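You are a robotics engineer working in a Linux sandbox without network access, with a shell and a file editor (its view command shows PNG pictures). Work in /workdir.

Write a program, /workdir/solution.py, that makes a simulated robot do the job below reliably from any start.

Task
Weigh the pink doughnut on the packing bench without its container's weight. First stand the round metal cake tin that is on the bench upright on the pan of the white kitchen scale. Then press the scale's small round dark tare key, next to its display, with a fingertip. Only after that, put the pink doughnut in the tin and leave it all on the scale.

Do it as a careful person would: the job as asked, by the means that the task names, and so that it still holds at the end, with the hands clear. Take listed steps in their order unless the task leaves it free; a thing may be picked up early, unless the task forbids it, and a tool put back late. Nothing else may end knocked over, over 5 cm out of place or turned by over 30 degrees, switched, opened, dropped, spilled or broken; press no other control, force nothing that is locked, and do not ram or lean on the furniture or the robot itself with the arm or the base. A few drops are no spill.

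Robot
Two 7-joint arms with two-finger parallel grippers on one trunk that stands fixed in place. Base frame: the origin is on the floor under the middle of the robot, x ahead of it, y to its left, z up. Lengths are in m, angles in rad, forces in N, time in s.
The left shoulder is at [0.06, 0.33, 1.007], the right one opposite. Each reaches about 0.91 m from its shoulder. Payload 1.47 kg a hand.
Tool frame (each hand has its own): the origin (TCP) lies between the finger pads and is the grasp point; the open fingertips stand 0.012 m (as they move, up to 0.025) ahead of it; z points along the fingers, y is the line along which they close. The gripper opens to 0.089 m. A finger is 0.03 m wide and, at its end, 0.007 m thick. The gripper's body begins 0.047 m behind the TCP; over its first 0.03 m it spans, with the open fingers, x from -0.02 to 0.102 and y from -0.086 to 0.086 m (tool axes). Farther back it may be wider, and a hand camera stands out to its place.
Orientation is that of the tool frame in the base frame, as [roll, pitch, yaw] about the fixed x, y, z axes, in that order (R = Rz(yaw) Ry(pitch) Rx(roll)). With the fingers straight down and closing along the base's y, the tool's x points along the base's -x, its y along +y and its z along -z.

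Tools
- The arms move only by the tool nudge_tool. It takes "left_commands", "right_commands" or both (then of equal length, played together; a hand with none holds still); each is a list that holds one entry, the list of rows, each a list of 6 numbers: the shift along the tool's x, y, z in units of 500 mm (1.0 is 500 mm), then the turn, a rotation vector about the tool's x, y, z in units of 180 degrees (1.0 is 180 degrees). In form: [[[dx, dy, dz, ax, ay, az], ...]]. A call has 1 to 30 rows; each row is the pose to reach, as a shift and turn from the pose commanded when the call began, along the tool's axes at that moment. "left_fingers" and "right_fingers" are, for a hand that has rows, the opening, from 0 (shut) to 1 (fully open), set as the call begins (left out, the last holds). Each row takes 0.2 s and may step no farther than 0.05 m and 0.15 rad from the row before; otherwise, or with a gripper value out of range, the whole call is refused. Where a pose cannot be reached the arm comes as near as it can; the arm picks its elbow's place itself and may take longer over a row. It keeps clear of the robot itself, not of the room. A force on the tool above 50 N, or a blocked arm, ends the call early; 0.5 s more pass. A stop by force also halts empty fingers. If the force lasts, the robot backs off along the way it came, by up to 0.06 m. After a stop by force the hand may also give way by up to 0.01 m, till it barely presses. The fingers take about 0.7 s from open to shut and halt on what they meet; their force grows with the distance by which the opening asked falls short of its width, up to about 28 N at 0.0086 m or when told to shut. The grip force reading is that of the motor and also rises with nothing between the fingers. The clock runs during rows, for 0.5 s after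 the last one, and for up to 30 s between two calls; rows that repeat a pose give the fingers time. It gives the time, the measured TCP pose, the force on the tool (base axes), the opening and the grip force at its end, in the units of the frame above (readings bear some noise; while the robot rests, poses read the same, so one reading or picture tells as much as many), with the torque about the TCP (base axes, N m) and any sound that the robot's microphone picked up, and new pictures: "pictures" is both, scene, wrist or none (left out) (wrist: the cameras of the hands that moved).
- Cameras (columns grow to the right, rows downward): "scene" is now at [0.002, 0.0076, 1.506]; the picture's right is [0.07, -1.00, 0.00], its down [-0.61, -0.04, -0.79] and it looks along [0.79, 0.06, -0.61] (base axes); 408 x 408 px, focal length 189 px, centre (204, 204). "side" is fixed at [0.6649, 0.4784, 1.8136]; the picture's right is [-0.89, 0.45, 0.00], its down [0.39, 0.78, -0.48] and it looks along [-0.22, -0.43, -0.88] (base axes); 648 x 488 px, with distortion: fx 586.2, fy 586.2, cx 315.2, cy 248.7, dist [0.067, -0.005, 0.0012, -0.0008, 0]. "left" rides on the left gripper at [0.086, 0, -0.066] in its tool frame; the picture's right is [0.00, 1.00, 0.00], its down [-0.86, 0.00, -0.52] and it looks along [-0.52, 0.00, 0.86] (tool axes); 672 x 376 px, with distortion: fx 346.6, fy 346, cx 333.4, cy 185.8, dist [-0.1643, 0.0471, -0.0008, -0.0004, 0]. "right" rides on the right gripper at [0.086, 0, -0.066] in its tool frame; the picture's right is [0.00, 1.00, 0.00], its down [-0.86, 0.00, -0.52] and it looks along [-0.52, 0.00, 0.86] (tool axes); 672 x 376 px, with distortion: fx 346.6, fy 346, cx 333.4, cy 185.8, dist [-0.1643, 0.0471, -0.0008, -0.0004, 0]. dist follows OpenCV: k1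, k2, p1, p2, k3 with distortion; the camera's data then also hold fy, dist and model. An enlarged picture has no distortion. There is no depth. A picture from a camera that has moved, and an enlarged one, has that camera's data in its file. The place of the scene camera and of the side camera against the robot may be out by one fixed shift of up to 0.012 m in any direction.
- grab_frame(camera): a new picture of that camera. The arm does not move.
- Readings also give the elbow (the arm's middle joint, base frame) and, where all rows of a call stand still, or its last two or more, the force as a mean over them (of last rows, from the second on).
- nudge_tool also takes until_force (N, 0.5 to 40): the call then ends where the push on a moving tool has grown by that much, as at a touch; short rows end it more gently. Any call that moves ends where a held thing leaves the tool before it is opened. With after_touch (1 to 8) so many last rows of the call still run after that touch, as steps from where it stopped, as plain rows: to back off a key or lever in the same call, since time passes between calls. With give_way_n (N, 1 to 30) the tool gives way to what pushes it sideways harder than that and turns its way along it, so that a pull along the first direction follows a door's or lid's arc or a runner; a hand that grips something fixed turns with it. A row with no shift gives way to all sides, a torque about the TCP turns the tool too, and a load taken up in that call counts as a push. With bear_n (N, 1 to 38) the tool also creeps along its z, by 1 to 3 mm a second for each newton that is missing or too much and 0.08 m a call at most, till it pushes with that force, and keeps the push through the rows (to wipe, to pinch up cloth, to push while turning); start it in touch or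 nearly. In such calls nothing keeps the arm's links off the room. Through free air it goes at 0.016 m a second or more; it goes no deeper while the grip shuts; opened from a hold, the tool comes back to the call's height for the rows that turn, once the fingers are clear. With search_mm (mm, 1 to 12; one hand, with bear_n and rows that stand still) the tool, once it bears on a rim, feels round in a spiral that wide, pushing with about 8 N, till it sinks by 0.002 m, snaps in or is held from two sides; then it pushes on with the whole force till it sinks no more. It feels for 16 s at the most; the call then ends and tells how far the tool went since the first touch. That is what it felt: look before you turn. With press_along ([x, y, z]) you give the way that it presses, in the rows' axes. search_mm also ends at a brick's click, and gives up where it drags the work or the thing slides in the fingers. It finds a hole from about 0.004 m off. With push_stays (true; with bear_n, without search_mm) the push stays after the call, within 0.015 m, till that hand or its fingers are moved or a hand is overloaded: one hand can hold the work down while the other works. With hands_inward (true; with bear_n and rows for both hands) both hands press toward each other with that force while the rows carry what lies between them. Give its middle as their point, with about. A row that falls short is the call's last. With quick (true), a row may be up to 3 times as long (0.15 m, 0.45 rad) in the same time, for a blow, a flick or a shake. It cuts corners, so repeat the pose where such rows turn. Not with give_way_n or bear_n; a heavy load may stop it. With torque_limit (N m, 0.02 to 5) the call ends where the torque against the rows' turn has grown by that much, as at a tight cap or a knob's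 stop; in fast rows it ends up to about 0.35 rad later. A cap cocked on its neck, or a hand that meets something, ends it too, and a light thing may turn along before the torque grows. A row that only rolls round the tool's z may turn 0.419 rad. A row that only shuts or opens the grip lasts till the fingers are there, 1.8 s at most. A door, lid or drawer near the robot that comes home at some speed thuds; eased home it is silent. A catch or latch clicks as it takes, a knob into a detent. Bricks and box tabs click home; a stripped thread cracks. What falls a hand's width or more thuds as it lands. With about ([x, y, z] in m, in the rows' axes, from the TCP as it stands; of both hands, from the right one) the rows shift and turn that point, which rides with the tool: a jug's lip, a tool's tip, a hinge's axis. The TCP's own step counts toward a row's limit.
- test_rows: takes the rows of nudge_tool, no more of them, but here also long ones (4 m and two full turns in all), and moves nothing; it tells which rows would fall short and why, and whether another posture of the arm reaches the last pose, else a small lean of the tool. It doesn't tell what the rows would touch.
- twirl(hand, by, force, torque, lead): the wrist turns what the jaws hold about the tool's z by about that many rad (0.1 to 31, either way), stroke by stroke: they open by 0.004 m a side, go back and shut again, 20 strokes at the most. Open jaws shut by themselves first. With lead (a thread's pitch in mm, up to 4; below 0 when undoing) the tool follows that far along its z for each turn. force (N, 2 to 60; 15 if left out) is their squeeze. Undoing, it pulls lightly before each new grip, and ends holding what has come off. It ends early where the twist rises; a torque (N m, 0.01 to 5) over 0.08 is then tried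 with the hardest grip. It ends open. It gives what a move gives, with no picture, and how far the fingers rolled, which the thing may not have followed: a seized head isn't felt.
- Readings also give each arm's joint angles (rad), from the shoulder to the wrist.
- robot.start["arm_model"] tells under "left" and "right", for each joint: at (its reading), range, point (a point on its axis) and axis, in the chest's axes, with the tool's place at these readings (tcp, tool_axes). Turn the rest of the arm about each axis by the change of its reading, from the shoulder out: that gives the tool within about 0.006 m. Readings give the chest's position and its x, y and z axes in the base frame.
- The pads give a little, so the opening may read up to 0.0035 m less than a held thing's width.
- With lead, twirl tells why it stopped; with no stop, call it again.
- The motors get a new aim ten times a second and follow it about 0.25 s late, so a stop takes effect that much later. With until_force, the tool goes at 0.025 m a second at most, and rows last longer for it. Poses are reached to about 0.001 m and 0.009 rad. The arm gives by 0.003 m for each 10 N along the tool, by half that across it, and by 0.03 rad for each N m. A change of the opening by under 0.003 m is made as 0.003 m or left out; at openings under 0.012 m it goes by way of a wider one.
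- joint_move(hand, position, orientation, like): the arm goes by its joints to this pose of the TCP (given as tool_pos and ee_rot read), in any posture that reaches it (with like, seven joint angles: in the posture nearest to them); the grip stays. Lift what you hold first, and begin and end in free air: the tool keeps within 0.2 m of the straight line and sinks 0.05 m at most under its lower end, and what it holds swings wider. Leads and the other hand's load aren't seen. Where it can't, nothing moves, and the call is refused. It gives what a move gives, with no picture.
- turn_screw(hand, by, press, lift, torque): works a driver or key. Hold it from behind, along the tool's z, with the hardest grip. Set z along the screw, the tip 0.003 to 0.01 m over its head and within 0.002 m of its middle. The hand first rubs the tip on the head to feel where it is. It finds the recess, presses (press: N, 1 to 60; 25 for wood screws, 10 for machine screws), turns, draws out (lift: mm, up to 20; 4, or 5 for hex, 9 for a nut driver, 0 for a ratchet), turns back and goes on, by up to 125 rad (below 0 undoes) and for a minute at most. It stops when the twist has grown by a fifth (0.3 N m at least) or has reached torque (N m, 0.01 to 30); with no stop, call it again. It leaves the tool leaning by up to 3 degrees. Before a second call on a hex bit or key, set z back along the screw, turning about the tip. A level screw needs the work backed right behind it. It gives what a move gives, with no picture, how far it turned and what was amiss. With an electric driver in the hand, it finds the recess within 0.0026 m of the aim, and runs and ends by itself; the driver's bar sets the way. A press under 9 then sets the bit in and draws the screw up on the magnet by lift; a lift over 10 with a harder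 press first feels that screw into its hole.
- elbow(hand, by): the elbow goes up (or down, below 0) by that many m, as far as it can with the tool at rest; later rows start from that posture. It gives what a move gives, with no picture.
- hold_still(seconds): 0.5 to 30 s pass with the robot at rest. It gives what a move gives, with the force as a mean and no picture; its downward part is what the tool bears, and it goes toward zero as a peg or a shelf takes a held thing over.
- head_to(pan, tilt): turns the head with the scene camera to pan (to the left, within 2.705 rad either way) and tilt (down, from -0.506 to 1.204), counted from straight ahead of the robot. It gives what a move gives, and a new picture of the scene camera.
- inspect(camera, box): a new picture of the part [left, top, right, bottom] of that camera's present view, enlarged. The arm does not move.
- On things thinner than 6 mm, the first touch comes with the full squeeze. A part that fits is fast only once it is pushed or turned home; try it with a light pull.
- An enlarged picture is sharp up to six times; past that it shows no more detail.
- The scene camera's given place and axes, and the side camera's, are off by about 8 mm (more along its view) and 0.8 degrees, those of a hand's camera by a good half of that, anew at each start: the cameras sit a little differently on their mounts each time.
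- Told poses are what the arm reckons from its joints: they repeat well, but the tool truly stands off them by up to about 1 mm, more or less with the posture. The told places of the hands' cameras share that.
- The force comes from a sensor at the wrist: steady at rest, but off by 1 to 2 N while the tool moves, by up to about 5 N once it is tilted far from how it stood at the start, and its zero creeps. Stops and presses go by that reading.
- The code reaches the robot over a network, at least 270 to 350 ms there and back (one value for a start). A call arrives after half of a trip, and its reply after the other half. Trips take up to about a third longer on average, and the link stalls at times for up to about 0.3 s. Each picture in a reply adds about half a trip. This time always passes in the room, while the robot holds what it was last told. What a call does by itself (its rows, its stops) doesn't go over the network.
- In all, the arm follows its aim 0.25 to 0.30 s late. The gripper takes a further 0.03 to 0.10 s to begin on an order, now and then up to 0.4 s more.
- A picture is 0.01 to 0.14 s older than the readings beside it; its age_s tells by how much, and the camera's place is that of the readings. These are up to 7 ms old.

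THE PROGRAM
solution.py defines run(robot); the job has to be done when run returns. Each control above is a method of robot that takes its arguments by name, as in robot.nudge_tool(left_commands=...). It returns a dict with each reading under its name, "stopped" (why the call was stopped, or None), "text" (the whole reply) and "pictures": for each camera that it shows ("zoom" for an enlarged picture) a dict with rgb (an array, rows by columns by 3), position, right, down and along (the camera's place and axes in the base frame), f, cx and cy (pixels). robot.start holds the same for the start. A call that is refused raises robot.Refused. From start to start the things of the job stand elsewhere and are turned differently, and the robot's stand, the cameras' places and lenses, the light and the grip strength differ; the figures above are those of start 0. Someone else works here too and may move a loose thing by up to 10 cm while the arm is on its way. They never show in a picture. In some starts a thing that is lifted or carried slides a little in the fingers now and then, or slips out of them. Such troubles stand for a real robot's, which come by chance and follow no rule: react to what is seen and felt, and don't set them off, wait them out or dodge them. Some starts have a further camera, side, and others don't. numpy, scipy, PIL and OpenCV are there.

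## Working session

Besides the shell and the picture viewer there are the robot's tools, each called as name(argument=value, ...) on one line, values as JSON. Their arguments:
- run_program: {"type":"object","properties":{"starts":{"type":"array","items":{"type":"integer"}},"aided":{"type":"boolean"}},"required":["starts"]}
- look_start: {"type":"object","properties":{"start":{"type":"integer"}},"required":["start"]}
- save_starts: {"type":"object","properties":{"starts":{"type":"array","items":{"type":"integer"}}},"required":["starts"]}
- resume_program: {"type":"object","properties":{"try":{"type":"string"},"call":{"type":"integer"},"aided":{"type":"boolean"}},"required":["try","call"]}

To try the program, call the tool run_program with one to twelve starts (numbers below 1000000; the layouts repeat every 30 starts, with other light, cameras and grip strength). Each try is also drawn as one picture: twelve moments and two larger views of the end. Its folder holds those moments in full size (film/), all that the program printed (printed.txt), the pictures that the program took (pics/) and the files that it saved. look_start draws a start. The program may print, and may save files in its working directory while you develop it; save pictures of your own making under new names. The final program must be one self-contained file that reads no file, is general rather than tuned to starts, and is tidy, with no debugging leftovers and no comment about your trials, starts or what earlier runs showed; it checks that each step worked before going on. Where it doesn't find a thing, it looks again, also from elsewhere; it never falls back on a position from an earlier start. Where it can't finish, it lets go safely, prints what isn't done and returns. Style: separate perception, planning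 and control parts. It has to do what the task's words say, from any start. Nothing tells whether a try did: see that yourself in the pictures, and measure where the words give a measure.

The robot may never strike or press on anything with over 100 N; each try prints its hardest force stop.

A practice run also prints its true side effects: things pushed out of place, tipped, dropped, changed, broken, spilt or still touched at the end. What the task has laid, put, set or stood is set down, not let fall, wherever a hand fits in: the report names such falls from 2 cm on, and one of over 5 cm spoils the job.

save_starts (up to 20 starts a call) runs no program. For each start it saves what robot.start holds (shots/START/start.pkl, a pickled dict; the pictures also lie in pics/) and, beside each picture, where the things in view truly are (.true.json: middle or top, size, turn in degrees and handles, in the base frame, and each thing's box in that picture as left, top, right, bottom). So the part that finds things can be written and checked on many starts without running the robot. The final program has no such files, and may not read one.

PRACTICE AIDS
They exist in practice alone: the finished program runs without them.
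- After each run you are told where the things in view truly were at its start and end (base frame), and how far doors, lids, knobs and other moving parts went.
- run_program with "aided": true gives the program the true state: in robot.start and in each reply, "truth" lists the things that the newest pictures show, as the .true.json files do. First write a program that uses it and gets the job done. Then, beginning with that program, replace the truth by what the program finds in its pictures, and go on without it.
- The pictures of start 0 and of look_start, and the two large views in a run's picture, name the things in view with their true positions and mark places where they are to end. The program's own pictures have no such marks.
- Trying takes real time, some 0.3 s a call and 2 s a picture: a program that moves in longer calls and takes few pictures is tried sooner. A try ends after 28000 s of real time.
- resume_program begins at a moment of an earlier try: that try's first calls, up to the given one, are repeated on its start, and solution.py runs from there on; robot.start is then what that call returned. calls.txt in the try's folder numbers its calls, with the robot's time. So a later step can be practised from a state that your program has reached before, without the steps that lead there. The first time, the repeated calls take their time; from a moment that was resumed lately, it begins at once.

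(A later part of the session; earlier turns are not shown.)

run_program(starts=[0,4,5,12,13,20], aided=true)

```text
start 0: the program ran to its end; ended at 385 s after 238 calls; force stops 0; side effects: none; picture: runs/020_start0/film.png
truly, at the start (base frame, m): round cake tin middle [0.67, -0.28, 0.89], turned 0.0 degrees; kitchen scale pan top [0.608, -0.01, 0.868], turned -90.0 degrees; kitchen scale tare button middle [0.504, -0.065, 0.869], slid to -0.0 (shut 0.0, open 0.002); doughnut middle [0.77, 0.11, 0.866]; sponge middle [0.53, -0.7, 0.866]; cookie middle [0.565, 0.235, 0.861], turned 0.0 degrees; kitchen scale middle [0.59, -0.01, 0.859], turned -90.0 degrees
truly, at the end (base frame, m): round cake tin middle [0.606, -0.01, 0.908], turned 16.0 degrees; kitchen scale pan top [0.608, -0.01, 0.868], turned -90.0 degrees; kitchen scale tare button middle [0.504, -0.065, 0.869], slid to -0.0 (shut 0.0, open 0.002); doughnut middle [0.728, 0.104, 0.866]; bread roll middle [0.561, 0.465, 0.877]; order card middle [0.55, -0.38, 0.85], turned -85.0 degrees; bread roll middle [0.68, 0.459, 0.877]; baking tray middle [0.62, 0.35, 0.859], turned 90.0 degrees; doughnut middle [0.68, 0.345, 0.87]; cookie middle [0.565, 0.235, 0.861], turned 0.0 degrees; order card middle [0.55, -0.23, 0.85], turned -90.0 degrees; desk fan vanes middle [0.845, -0.627, 1.115], turned to 0.0 degrees (shut 0.0, open 180.0); sponge middle [0.53, -0.7, 0.866]
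truly, parts that move: kitchen scale tare button slides from 0 (shut) to 2 (open) mm: -0 at the start, -0 to 1.2 on the way, -0 at the end; desk fan speed dial turns from 0 (shut) to 120 (open) degrees: 0 at the start, 0 to 0 on the way, 0 at the end; desk fan vanes turns from 0 (shut) to 180 (open) degrees: 0 at the start, 0 to 0 on the way, 0 at the end
fault ('lower_into_tin', 2, (0.25, 0.75))
Setback: the tin is no longer where it was.
Setback: injected drop.
Setback: the doughnut is not in the fingers.
Setback: the doughnut lies too close to the tin.
Setback: the doughnut lies too close to the tin.
Setback: the doughnut lies too close to the tin.
Setback: the doughnut lies too close to the tin.
Setback: the doughnut lies too close to the tin.
Setback: the doughnut lies too close to the tin.
Setback: the doughnut lies too close to the tin.
Setback: the doughnut lies too close to the tin.
Setback: the doughnut lies too close to the tin.
Setback: the doughnut lies too close to the tin.
Setback: the doughnut lies too close to the tin.
Setback: the doughnut lies too close to the tin.
Setback: the doughnut lies too close to the tin.
Setback: the doughnut lies too close to the tin.
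Not done: the doughnut is not in the tin; the display shows no weight.

start 4: the program ran to its end; ended at 331 s after 177 calls; force stops 0; side effects: none; picture: runs/020_start4/film.png
truly, at the start (base frame, m): round cake tin middle [0.72, -0.23, 0.89], turned 0.0 degrees; kitchen scale pan top [0.658, 0.04, 0.868], turned -90.0 degrees; kitchen scale tare button middle [0.554, -0.015, 0.869], slid to -0.0 (shut 0.0, open 0.002); doughnut middle [0.82, 0.16, 0.866]
truly, at the end (base frame, m): round cake tin middle [0.658, 0.039, 0.908], turned 27.0 degrees; kitchen scale pan top [0.658, 0.04, 0.868], turned -90.0 degrees; kitchen scale tare button middle [0.554, -0.015, 0.869], slid to -0.0 (shut 0.0, open 0.002); doughnut middle [0.648, 0.044, 0.889]; bread roll middle [0.611, 0.515, 0.877]; order card middle [0.6, -0.33, 0.85], turned -85.0 degrees; cookie middle [0.615, 0.285, 0.861], turned 0.0 degrees; baking tray middle [0.67, 0.4, 0.859], turned 90.0 degrees; sponge middle [0.58, -0.65, 0.866]; bread roll middle [0.73, 0.509, 0.877]; doughnut middle [0.73, 0.395, 0.87]
truly, parts that move: kitchen scale tare button slides from 0 (shut) to 2 (open) mm: -0 at the start, -0 to 1.4 on the way, -0 at the end; desk fan speed dial turns from 0 (shut) to 120 (open) degrees: 0 at the start, 0 to 0 on the way, 0 at the end; desk fan vanes turns from 0 (shut) to 180 (open) degrees: 0 at the start, 0 to 0 on the way, 0 at the end
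fault ('lower_into_tin', 2, (0.25, 0.75))
Setback: injected drop.
Done: the doughnut lies in the tin on the tared scale.

start 5: the program ran to its end; ended at 356 s after 213 calls; force stops 0; side effects: none; picture: runs/020_start5/film.png
truly, at the start (base frame, m): round cake tin middle [0.72, -0.38, 0.89], turned 0.0 degrees; kitchen scale pan top [0.658, -0.11, 0.868], turned -90.0 degrees; kitchen scale tare button middle [0.554, -0.165, 0.869], slid to -0.0 (shut 0.0, open 0.002); doughnut middle [0.82, 0.01, 0.866]; order card middle [0.6, -0.33, 0.85], turned -90.0 degrees; order card middle [0.6, -0.48, 0.85], turned -85.0 degrees; kitchen scale middle [0.64, -0.11, 0.859], turned -90.0 degrees
truly, at the end (base frame, m): round cake tin middle [0.658, -0.109, 0.908], turned 23.0 degrees; kitchen scale pan top [0.658, -0.11, 0.868], turned -90.0 degrees; kitchen scale tare button middle [0.554, -0.165, 0.869], slid to -0.0 (shut 0.0, open 0.002); doughnut middle [0.644, -0.115, 0.888]; bread roll middle [0.611, 0.365, 0.877]; order card middle [0.6, -0.48, 0.85], turned -85.0 degrees; order card middle [0.6, -0.33, 0.85], turned -90.0 degrees; bread roll middle [0.73, 0.359, 0.877]
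truly, parts that move: kitchen scale tare button slides from 0 (shut) to 2 (open) mm: -0 at the start, -0 to 1.5 on the way, -0 at the end
fault ('lower_into_tin', 2, (0.25, 0.75))
Setback: injected drop.
Setback: the doughnut is not in the fingers.
Setback: the doughnut lies too close to the tin.
Done: the doughnut lies in the tin on the tared scale.

start 12: the program ran to its end; ended at 354 s after 206 calls; force stops 0; side effects: none; picture: runs/020_start12/film.png
truly, at the start (base frame, m): round cake tin middle [0.276, -0.742, 0.89], turned -45.0 degrees; kitchen scale pan top [0.423, -0.508, 0.868], turned -135.0 degrees; kitchen scale tare button middle [0.311, -0.473, 0.869], slid to -0.0 (shut 0.0, open 0.002); doughnut middle [0.622, -0.537, 0.866]; order card middle [0.12, -0.728, 0.85], turned -130.0 degrees; order card middle [0.227, -0.622, 0.85], turned -135.0 degrees; desk fan vanes middle [0.155, -1.112, 1.115], turned to 0.0 degrees (shut 0.0, open 180.0); sponge middle [-0.12, -0.94, 0.866]; spray bottle middle [0.361, -0.969, 0.985], turned -135.0 degrees; rubber stamp middle [0.41, -0.749, 0.889], turned -130.0 degrees
truly, at the end (base frame, m): round cake tin middle [0.423, -0.505, 0.908], turned 0.0 degrees; kitchen scale pan top [0.423, -0.508, 0.868], turned -135.0 degrees; kitchen scale tare button middle [0.311, -0.473, 0.869], slid to -0.0 (shut 0.0, open 0.002); doughnut middle [0.414, -0.5, 0.889]; kitchen scale middle [0.41, -0.495, 0.859], turned -135.0 degrees; cookie middle [0.566, -0.304, 0.861], turned -45.0 degrees; cookie middle [0.644, -0.382, 0.861], turned 25.0 degrees; doughnut middle [0.725, -0.307, 0.87]
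truly, parts that move: kitchen scale tare button slides from 0 (shut) to 2 (open) mm: -0 at the start, -0 to 1.6 on the way, -0 at the end; desk fan vanes turns from 0 (shut) to 180 (open) degrees: 0 at the start, 0 to 0 on the way, 0 at the end; desk fan speed dial turns from 0 (shut) to 120 (open) degrees: 0 at the start, 0 to 0 on the way, 0 at the end
fault ('lower_into_tin', 2, (0.25, 0.75))
Setback: the tin is no longer where it was.
Setback: injected drop.
Setback: the doughnut lies too close to the tin.
Done: the doughnut lies in the tin on the tared scale.

start 13: the program ran to its end; ended at 574 s after 342 calls; force stops 0; side effects: none; picture: runs/020_start13/film.png
truly, at the start (base frame, m): round cake tin middle [0.77, -0.38, 0.89], turned 0.0 degrees; kitchen scale pan top [0.708, -0.11, 0.868], turned -90.0 degrees; kitchen scale tare button middle [0.604, -0.165, 0.869], slid to -0.0 (shut 0.0, open 0.002); doughnut middle [0.87, 0.01, 0.866]; order card middle [0.65, -0.33, 0.85], turned -90.0 degrees; cookie middle [0.665, 0.135, 0.861], turned 0.0 degrees
truly, at the end (base frame, m): round cake tin middle [0.724, -0.105, 0.908], turned 23.0 degrees; kitchen scale pan top [0.708, -0.11, 0.868], turned -90.0 degrees; kitchen scale tare button middle [0.604, -0.165, 0.869], slid to -0.0 (shut 0.0, open 0.002); doughnut middle [0.881, 0.01, 0.866]; bread roll middle [0.661, 0.365, 0.877]; order card middle [0.65, -0.48, 0.85], turned -85.0 degrees; order card middle [0.65, -0.33, 0.85], turned -90.0 degrees
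truly, parts that move: kitchen scale tare button slides from 0 (shut) to 2 (open) mm: -0 at the start, -0 to 1.4 on the way, -0 at the end
fault ('lower_into_tin', 2, (0.25, 0.75))
Setback: injected drop.
Setback: the doughnut lies too close to the tin.
Setback: the fingers met something on the way down round the doughnut.
Setback: the right arm was stopped: stopped in row 1 (right hand): the arm was blocked (forearm on something outside); the commanded pose is now the measured one.
Setback: the fingers met something on the way down round the doughnut.
Setback: the fingers met something on the way down round the doughnut.
Setback: the fingers met something on the way down round the doughnut.
Setback: the right arm was stopped: stopped in row 6 (right hand): the arm was blocked (forearm on something outside); the commanded pose is now the measured one.
Setback: the fingers met something on the way down round the doughnut.
Not done: the doughnut is not in the tin; the display shows no weight.

start 20: the program ran to its end; ended at 828 s after 460 calls; force stops 0; side effects: none; picture: runs/020_start20/film.png
truly, at the start (base frame, m): round cake tin middle [0.77, -0.23, 0.89], turned 0.0 degrees; kitchen scale pan top [0.708, 0.04, 0.868], turned -90.0 degrees; kitchen scale tare button middle [0.604, -0.015, 0.869], slid to -0.0 (shut 0.0, open 0.002); doughnut middle [0.87, 0.16, 0.866]; sponge middle [0.63, -0.65, 0.866]; cookie middle [0.665, 0.285, 0.861], turned 0.0 degrees
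truly, at the end (base frame, m): round cake tin middle [0.769, -0.23, 0.89], turned 7.0 degrees; kitchen scale pan top [0.708, 0.04, 0.868], turned -90.0 degrees; kitchen scale tare button middle [0.604, -0.015, 0.869], slid to -0.0 (shut 0.0, open 0.002); doughnut middle [0.828, 0.151, 0.866]; bread roll middle [0.661, 0.515, 0.877]; order card middle [0.65, -0.33, 0.85], turned -85.0 degrees; cookie middle [0.665, 0.285, 0.861], turned 0.0 degrees; baking tray middle [0.72, 0.4, 0.859], turned 90.0 degrees; sponge middle [0.63, -0.65, 0.866]
truly, parts that move: kitchen scale tare button slides from 0 (shut) to 2 (open) mm: -0 at the start, -0 to 1.4 on the way, -0 at the end; spray bottle trigger turns from 0 (shut) to 20 (open) degrees: -0 at the start, -0 to -0 on the way, -0 at the end; desk fan speed dial turns from 0 (shut) to 120 (open) degrees: 0 at the start, 0 to 0 on the way, 0 at the end; desk fan vanes turns from 0 (shut) to 180 (open) degrees: 0 at the start, 0 to 0 on the way, 0 at the end
fault ('lower_into_tin', 2, (0.25, 0.75))
Setback: injected drop.
Not done: the scale is not tared; the doughnut is not in the tin; the display shows no weight.
```

```bash
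cd /workdir; ls; wc -l src/*.py; cat src/i_job.py
```

```text
__pycache__
dev
pics
runs
shots
solution.py
src
start0
  134 src/a_head.py
  100 src/b_view.py
   61 src/c_mount.py
  174 src/d_ring.py
   74 src/e_scale.py
   49 src/f_stereo.py
  231 src/g_plan.py
  144 src/h_ctl.py
  439 src/i_job.py
 1406 total

# --------------------------------------------------------------------------------- the job

class Weighing:
    """Looks at the scale, does the first step that is still open, and looks again."""

    MOST_ROUNDS = 20
    BENCH_RANGE = (0.6, 1.05)
    # Headings (outward from straight ahead) and tilts from which the hands' cameras search.
    SWEEPS = ((0.6, 0.5), (1.0, 0.85), (1.0, 0.45), (0.3, 0.85), (0.15, 0.5), (-0.2, 1.0))

    def __init__(self, robot):
        self.robot = robot
        self.arms = [Arm(robot, name) for name in HANDS]
        self.head = Head(robot)
        self.busy = set(self.arms)      # the arms that are not parked
        self.bench = None               # the height of its top
        self.scale = self.scale_from_head = None
        self.tin = self.doughnut = None                 # the rim's middle, the doughnut's middle
        self.tin_home = self.doughnut_home = None       # where they were first seen
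        self.grasp_headings = []                        # from which the doughnut was tried
        self.tin_on_pan = self.tared = self.doughnut_in_tin = self.weight_shown = False

    def run(self):
        for arm in self.arms:
            with suppress(Setback):
                arm.turn_camera_outward()
        lost = True
        for _ in range(self.MOST_ROUNDS):
            try:
                if lost:
                    self.search()
                    lost = False
                self.check_scale()
                if self.tin_on_pan and self.doughnut_in_tin:
                    break
                self.do_next_step()
            except NotFound as trouble:
                print(f"Cannot see {trouble}.")
                if lost:
                    break
                lost = True
            except (Setback, self.robot.Refused) as trouble:
                print(f"Setback: {trouble}.")
        for arm in list(self.busy):
            with suppress(Setback):
                self.park(arm)
        self.report()

    def do_next_step(self):
        if self.doughnut_in_the_way():
            self.make_room()
        elif not self.tin_on_pan:
            self.move_tin(self.scale.pan)
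        elif not self.tared:
            self.press_tare()
        else:
            self.put_doughnut_in_tin()

    def report(self):
        steps = {"the tin is not on the pan": self.tin_on_pan,
                 "the scale is not tared": self.tared,
                 "the doughnut is not in the tin": self.doughnut_in_tin,
                 "the display shows no weight": self.weight_shown}
        undone = [text for text, done in steps.items() if not done]
        print("Not done: " + "; ".join(undone) + "." if undone else
              "Done: the doughnut lies in the tin on the tared scale.")

    # Getting about

    def travel(self, arm, goal, opening=None):
        """To the goal, at a height that clears the tin even where it stands on the scale."""
        way = []
        if self.bench and gap(arm.aim.place, goal.place) > 0.012:
            safe = self.bench + 0.165
            way = [arm.reach.leaning(pose.raised(safe - pose.place[2]))
                   for pose in (arm.aim, goal) if pose.place[2] < safe]
        arm.move(*way, goal, opening=opening)

    def park(self, arm):
        self.travel(arm, arm.reach.parked())
        self.busy.discard(arm)

    def arm_for(self, *points):
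        """The arm that has least far to stretch, with the other one out of its way."""
        def stretch(arm):
            farthest = max(gap(point, arm.reach.shoulder) for point in points)
            return farthest - 0.02 * (arm in self.busy)

        arm = min(self.arms, key=stretch)
        for other in self.busy - {arm}:
            self.park(other)
        self.busy.add(arm)
        return arm

    @staticmethod
    def first_workable(arm, plans, poses_of, thing):
        for plan in plans[:6]:
            if arm.can_follow(poses_of(plan)):
                return plan
        raise Setback(f"{thing} is out of reach")

    # Looking

    def tin_in(self, view):
        return find_tin(view, self.bench + TIN_HEIGHT - 0.025, self.bench + TIN_HEIGHT + 0.045)

    def doughnut_in(self, view):
        """The doughnut; once it has been handled, it may also lie upside down."""
        low, high = (self.bench - 0.025, self.bench + 0.08) if self.bench else self.BENCH_RANGE
        found = find_doughnut(view, low, high)
        if found is None and self.grasp_headings:
            found = find_doughnut(view, low, high, upside_down=True)
        return found

    def scale_in(self, view):
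        return find_scale(view, self.bench)

    def search(self):
        """Sweeps the hands' cameras over the room till they have seen all three things."""
        if self.bench:
            for arm in list(self.busy):
                self.park(arm)
        ahead = 0.7 * direction(self.robot.start["head pan, tilt"][0])
        first = [max(arm.reach.outward * arm.reach.heading(ahead), -0.35) for arm in self.arms]
        sweeps = [(first, 0.85), (first, 0.4)] + [((way, way), tilt) for way, tilt in self.SWEEPS]
        self.busy = set(self.arms)
        views = []
        for headings, tilt in sweeps:
            for arm, heading in zip(self.arms, headings):
                with suppress(Setback):
                    perch = arm.reach.perch(arm.reach.outward * heading, tilt)
                    arm.move(perch, opening=FULL_OPENING)
            views += [arm.look() for arm in self.arms]
            missing = self.pick_out(views)
            if not missing:
                self.head.turn_to(self.scale.key)
                return
        raise NotFound(missing)

    def pick_out(self, views):
        """Takes the things' places from the views; returns the name of one that none shows."""
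        def nearest(find, place_of=lambda found: found):
            seen = [(find(view), view.origin) for view in views]
            rated = [(gap(place_of(found), at), found) for found, at in seen if found is not None]
            return best_first(rated)[0] if rated else None

        doughnut = nearest(self.doughnut_in)
        if doughnut is None:
            return "the pink doughnut"
        rim = (self.bench or doughnut[2] - DOUGHNUT_TUBE) + TIN_HEIGHT
        tin = nearest(lambda view: find_tin(view, rim - 0.04, rim + 0.05))
        if tin is None:
            return "the cake tin"
        bench = self.bench or tin[2] - TIN_HEIGHT
        scale = nearest(lambda view: find_scale(view, bench), lambda found: found.key)
        if scale is None:
            return "the scale"
        if self.bench is None:
            self.tin_home, self.doughnut_home = tin, doughnut
        self.doughnut, self.tin, self.scale, self.bench = doughnut, tin, scale, bench
        return None

    def look_for(self, arm, point, distance, find, thing):
        """Looks down on the point, then from other places round it, till find sees the thing."""
        heading = arm.reach.heading(point)
        for ahead, left, higher in ((0, 0, 0), (-0.04, 0, 0.09), (0, 0.1, 0.06), (0, -0.1, 0.06)):
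            spot = point + ahead * direction(heading) + left * direction(heading + np.pi / 2)
            self.travel(arm, arm.reach.looking_at(spot, distance + higher), FULL_OPENING)
            view = arm.look()
            found = find(view)
            if found is not None:
                return found, view
        raise NotFound(thing)

    def scan(self, arm, point, distance, find, thing):
        """The thing's place, and points on what stands round it."""
        views = []
        for pose in arm.reach.scanning(point, distance):
            self.travel(arm, pose, FULL_OPENING)
            views.insert(0, arm.look())
        found = find(views[0])
        if found is None:
            found, _ = self.look_for(arm, point, distance + 0.03, find, thing)
        return found, standing_points(views, self.bench)

    def check_scale(self):
        """Sees from above where the scale is, what is on it and what it shows."""
        if self.tared and not self.doughnut_in_tin:
            arm = self.arm_for(self.doughnut, self.scale.pan)
        else:
            arm = self.arm_for(self.tin, self.scale.pan)
        for _ in range(2):
            spot = self.scale.point(0.06, 0.04)
            self.scale, view = self.look_for(arm, spot, 0.33, self.scale_in, "the scale")
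            if gap(spot, self.scale.point(0.06, 0.04)) < 0.04:
                break
        tin, doughnut = self.tin_in(view), self.doughnut_in(view)
        self.tin_on_pan = False
        if doughnut is not None:
            self.doughnut = doughnut
        if tin is not None:
            self.tin = tin
            self.tin_on_pan = (gap(tin, self.scale.pan) < 0.013
                               and abs(tin[2] - TIN_HEIGHT - self.scale.pan[2]) < 0.011)
            self.doughnut_in_tin = shows_doughnut_inside(view, tin)
        zero = shows_zero(view, self.scale)
        self.weight_shown = self.doughnut_in_tin and not zero
        if not self.doughnut_in_tin and (not self.tin_on_pan or zero is False):
            self.tared = False
        if not self.tin_on_pan:
            self.scale_from_head = self.scale_in(self.head.look_closely(self.scale.key))

    # The tin

    def move_tin(self, place):
        """Stands the tin on this place: the pan's middle, or a spot on the bench."""
        arm = self.arm_for(self.tin, place)
        share = 0.11 / max(gap(self.tin, place), 0.275)
        between = at_height(self.tin + share * (place - self.tin), self.bench)
        self.tin, tops = self.scan(arm, between, 0.4, self.tin_in, "the cake tin")
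        clutter = Clutter(tops[gap(tops, self.tin) > TIN_RADIUS + 0.008], self.bench)
        plans = tin_transfers(arm.reach, self.tin, place, clutter)
        plan = self.grip_tin(arm, self.first_workable(arm, plans, Transfer.poses, "the tin"))
        try:
            release = self.carry_tin(arm, plan, place)
        except Setback:
            self.give_up_tin(arm, plan)
            raise
        self.tin = release.to_base(plan.grasp.to_tool(self.tin))
        arm.lower_to_contact(release, 4.0, SCALE_HEIGHT + 0.01)
        arm.let_go(TIN_OPENING)

    def grip_tin(self, arm, plan):
        """Corrects the plan by a close look at the rim, and shuts the fingers on the wall."""
        self.travel(arm, plan.hover, TIN_OPENING)
        planned, seen = self.tin, self.tin_in(arm.look())
        self.tin = planned if seen is None else seen
        if seen is None or gap(seen, planned) > 0.012:
            raise Setback("the tin is no longer where it was")
        shift, rise = seen - planned, 0.0
        if not self.scale.covers(seen, TIN_RADIUS):
            rise = seen[2] - TIN_HEIGHT - self.bench        # this close, it tells the bench's height
            self.bench += rise
            self.scale = replace(self.scale, key=self.scale.key + UP * rise)
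        plan = replace(plan, grasp=plan.grasp.shifted(shift), over=plan.over.raised(rise),
                       lifted=plan.lifted.shifted(at_height(shift, rise)),
                       release=plan.release.raised(rise))
        arm.move(plan.grasp.raised(0.045))
        if arm.feel(plan.grasp, 4.0, 0.008):
            arm.move(plan.hover)
            raise Setback("the fingers met something on the way down to the tin's wall")
        arm.set_fingers(0.0)
        if not self.holds_tin(arm):
            arm.let_go(TIN_OPENING)
            raise Setback("the fingers did not close on the tin's wall")
        return plan

    @staticmethod
    def holds_tin(arm):
        return 0.002 < arm.opening < 0.02

    def hanging_tin(self, arm, in_hand):
        """Where the rim of the held tin is, seen by the camera of the hand that holds it."""
        rim = fit_rim(arm.look(), arm.pose.to_base(in_hand), 0.012)
        if not self.holds_tin(arm) or rim.support < 0.15:
            raise Setback("the tin has slipped in the fingers")
        return rim.centre

    def carry_tin(self, arm, plan, place):
        """Lifts the tin and brings it over the place; returns the pose in which it will stand."""
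        arm.move(plan.lifted, stride=0.015)
        in_hand = arm.pose.to_tool(self.hanging_tin(arm, plan.grasp.to_tool(self.tin)))
        arm.move(plan.over, stride=0.025)
        rim = self.hanging_tin(arm, in_hand)
        if self.scale.covers(place):
            self.follow_scale()
            place = self.scale.pan
        if gap(place, rim) > 0.004:
            arm.move(arm.aim.shifted(at_height(place - rim, 0.0)), stride=0.02)
        return arm.aim.raised(plan.release.place[2] - arm.aim.place[2])

    def follow_scale(self):
        """Moves the scale's known place by as much as the head's camera has seen it move."""
        before, doubt = (self.scale_from_head, 0.01) if self.scale_from_head else (self.scale, 0.05)
        now = self.scale_in(self.head.look_closely(self.scale.key))
        if now is not None and gap(before.pan, now.pan) > doubt:
            self.scale = Scale(self.scale.key + at_height(now.key - before.key, 0.0),
                               self.scale.heading + now.heading - before.heading)
            self.scale_from_head = now

    def give_up_tin(self, arm, plan):
        """Stands a tin that is still held back where it was, and takes the hand away."""
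        lost_at = arm.pose.to_base(plan.grasp.to_tool(self.tin))
        with suppress(Setback):
            arm.set_fingers(0.0)
            if self.holds_tin(arm):
                arm.move(plan.lifted, stride=0.02)
                arm.lower_to_contact(plan.grasp, 4.0, 0.01)
            else:
                self.tin = lost_at
        arm.let_go(TIN_OPENING)

    # The tare key

    def press_tare(self):
        arm = self.arm_for(self.scale.key)
        presses = key_presses(arm.reach, self.scale, Clutter(rim_points(self.tin), self.bench))
        press = self.first_workable(arm, presses, lambda pose: [pose], "the tare key")
        heading, tilt = heading_and_tilt(press)
        over = arm.reach.leaning(camera_on(self.scale.key, 0.21, heading, CAMERA_TILT))
        self.travel(arm, over, 0.0)
        view = arm.look()
        scale, tin = self.scale_in(view), self.tin_in(view)
        if scale is None or gap(scale.key, self.scale.key) > 0.012:
            raise Setback("the scale is no longer where it was")
        if tin is not None and gap(tin, self.tin) > 0.018:
            raise Setback("the tin is no longer where it was")
        self.scale = scale
        press = key_press(scale.key, heading, tilt)
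        arm.move(press.raised(0.05), press.raised(0.012))
        height = arm.lower_to_contact(press, 4.0, 0.008)
        arm.move(press.raised(0.05), over)
        if not -0.007 < height < 0.004:
            raise Setback("the fingertip did not meet the tare key")
        for _ in range(2):
            self.robot.hold_still(seconds=1.5)      # the display takes its time
            self.tared = bool(shows_zero(arm.look(), self.scale))
            if self.tared:
                return
        raise Setback("the display did not go to zero")

    # The doughnut

    def put_doughnut_in_tin(self):
        arm = self.arm_for(self.doughnut, self.scale.pan)
        tin = at_height(self.tin, self.scale.pan[2] + TIN_HEIGHT)
        clutter = self.scan_doughnut(arm)
        if self.doughnut_in_the_way():
            raise Setback("the doughnut lies too close to the tin")
        plan = self.grip_doughnut(arm, into_tin(arm.reach, tin), clutter)
        try:
            self.lower_into_tin(arm, plan, tin)
        except Setback:
            self.give_up_doughnut(arm, plan)
            raise
        self.release_doughnut(arm)

    def doughnut_in_the_way(self):
        """Whether it has come to lie so near the pan that no hand gets at it past the tin."""
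        room = min(0.165, gap(self.doughnut_home, self.scale.pan) - 0.02)
        return not self.doughnut_in_tin and gap(self.doughnut, self.scale.pan) < room

    def make_room(self):
        """Takes the tin off the scale and, that done, the doughnut back to where it first lay."""
        self.tared = False
        if self.scale.covers(self.tin):
            self.move_tin(at_height(self.tin_home, self.bench))
            return
        home = at_height(self.doughnut_home, self.bench + DOUGHNUT_TUBE)
        arm = self.arm_for(self.doughnut, home)
        clutter = self.scan_doughnut(arm)
        plan = self.grip_doughnut(arm, onto_bench(arm.reach, home), clutter)
        try:
            arm.move(plan.lifted, plan.over, stride=0.02)
            arm.lower_to_contact(plan.release, 2.0, 0.002)
            self.doughnut = home
        finally:
            self.release_doughnut(arm)

    def scan_doughnut(self, arm):
        """Finds the doughnut; returns what stands round it."""
        self.doughnut, tops = self.scan(arm, self.doughnut, 0.28, self.doughnut_in, "the pink doughnut")
        tops = tops[gap(tops, self.doughnut) > DOUGHNUT_RADIUS + 0.003]
        return Clutter(np.vstack([tops, rim_points(self.tin), scale_points(self.scale)]), self.bench)

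    def grip_doughnut(self, arm, destination, clutter):
        """Plans, corrects the plan by a close look, feels for the bench and squeezes the doughnut."""
        plans = doughnut_transfers(arm.reach, self.doughnut, destination, clutter, self.grasp_headings)
        plan = self.first_workable(arm, plans, Transfer.poses, "the doughnut")
        heading, tilt = heading_and_tilt(plan.grasp)
        self.grasp_headings.append(heading)
        self.travel(arm, plan.hover, FULL_OPENING)
        planned, seen = self.doughnut, self.doughnut_in(arm.look(empty=False))
        self.doughnut = planned if seen is None else seen
        if seen is None or gap(seen, planned) > 0.015:
            raise Setback("the doughnut is no longer where it was")
        touch, swing = fingertips_beside(seen, heading, tilt)
        arm.move(touch.raised(0.045))
        arm.settle(touch.raised(0.045))
        if arm.lower_to_contact(touch, 2.0, 0.005) > 0.011:
            arm.move(plan.hover)
            raise Setback("the fingers met something on the way down round the doughnut")
        arm.move(arm.aim.shifted(UP * 0.0015 - swing))
        arm.set_fingers(DOUGHNUT_OPENING)
        return replace(plan, grasp=arm.aim, lifted=plan.lifted.shifted(at_height(seen - planned, 0.0)))

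    @staticmethod
    def look_past_doughnut(arm):
        view = arm.look(empty=False)
        doughnut = held_doughnut(view, arm.pose)
        if doughnut is None:
            raise Setback("the doughnut is not in the fingers")
        view.hidden |= doughnut
        return view

    def lower_into_tin(self, arm, plan, tin):
        """Lifts the doughnut, makes sure of the tin under it, and lowers it in."""
        arm.move(plan.lifted, stride=0.035)
        self.look_past_doughnut(arm)
        arm.move(plan.over, stride=0.03)
        rim = fit_rim(self.look_past_doughnut(arm), tin, 0.012, free_height=False)
        if rim.support < 0.25:
            raise Setback("the tin is no longer where it was")
        over, inside, _ = into_tin(arm.reach, rim.centre)
        if gap(over.place, arm.aim.place) > 0.004:
            arm.move(over, stride=0.02)
        if arm.lower_to_contact(inside, 3.0, 0.0) > 0.015:
            raise Setback("the hand met something on the way into the tin")
        if not walled_in(self.look_past_doughnut(arm), arm.pose, rim.centre):
            raise Setback("the doughnut hangs beside the tin")

    @staticmethod
    def release_doughnut(arm):
        arm.set_fingers((DOUGHNUT_OPENING + FULL_OPENING) / 2)
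        arm.let_go(FULL_OPENING)

    def give_up_doughnut(self, arm, plan):
        """Lays a doughnut that is still held back where it was, and takes the hand away."""
        with suppress(Setback):
            arm.move(arm.reach.leaning(arm.aim.raised(plan.over.place[2] - arm.aim.place[2])))
            self.look_past_doughnut(arm)
            arm.move(plan.lifted, plan.grasp.raised(0.045), stride=0.03)
            arm.lower_to_contact(plan.grasp, 2.0, 0.002)
        self.release_doughnut(arm)


def run(robot):
    Weighing(robot).run()
```

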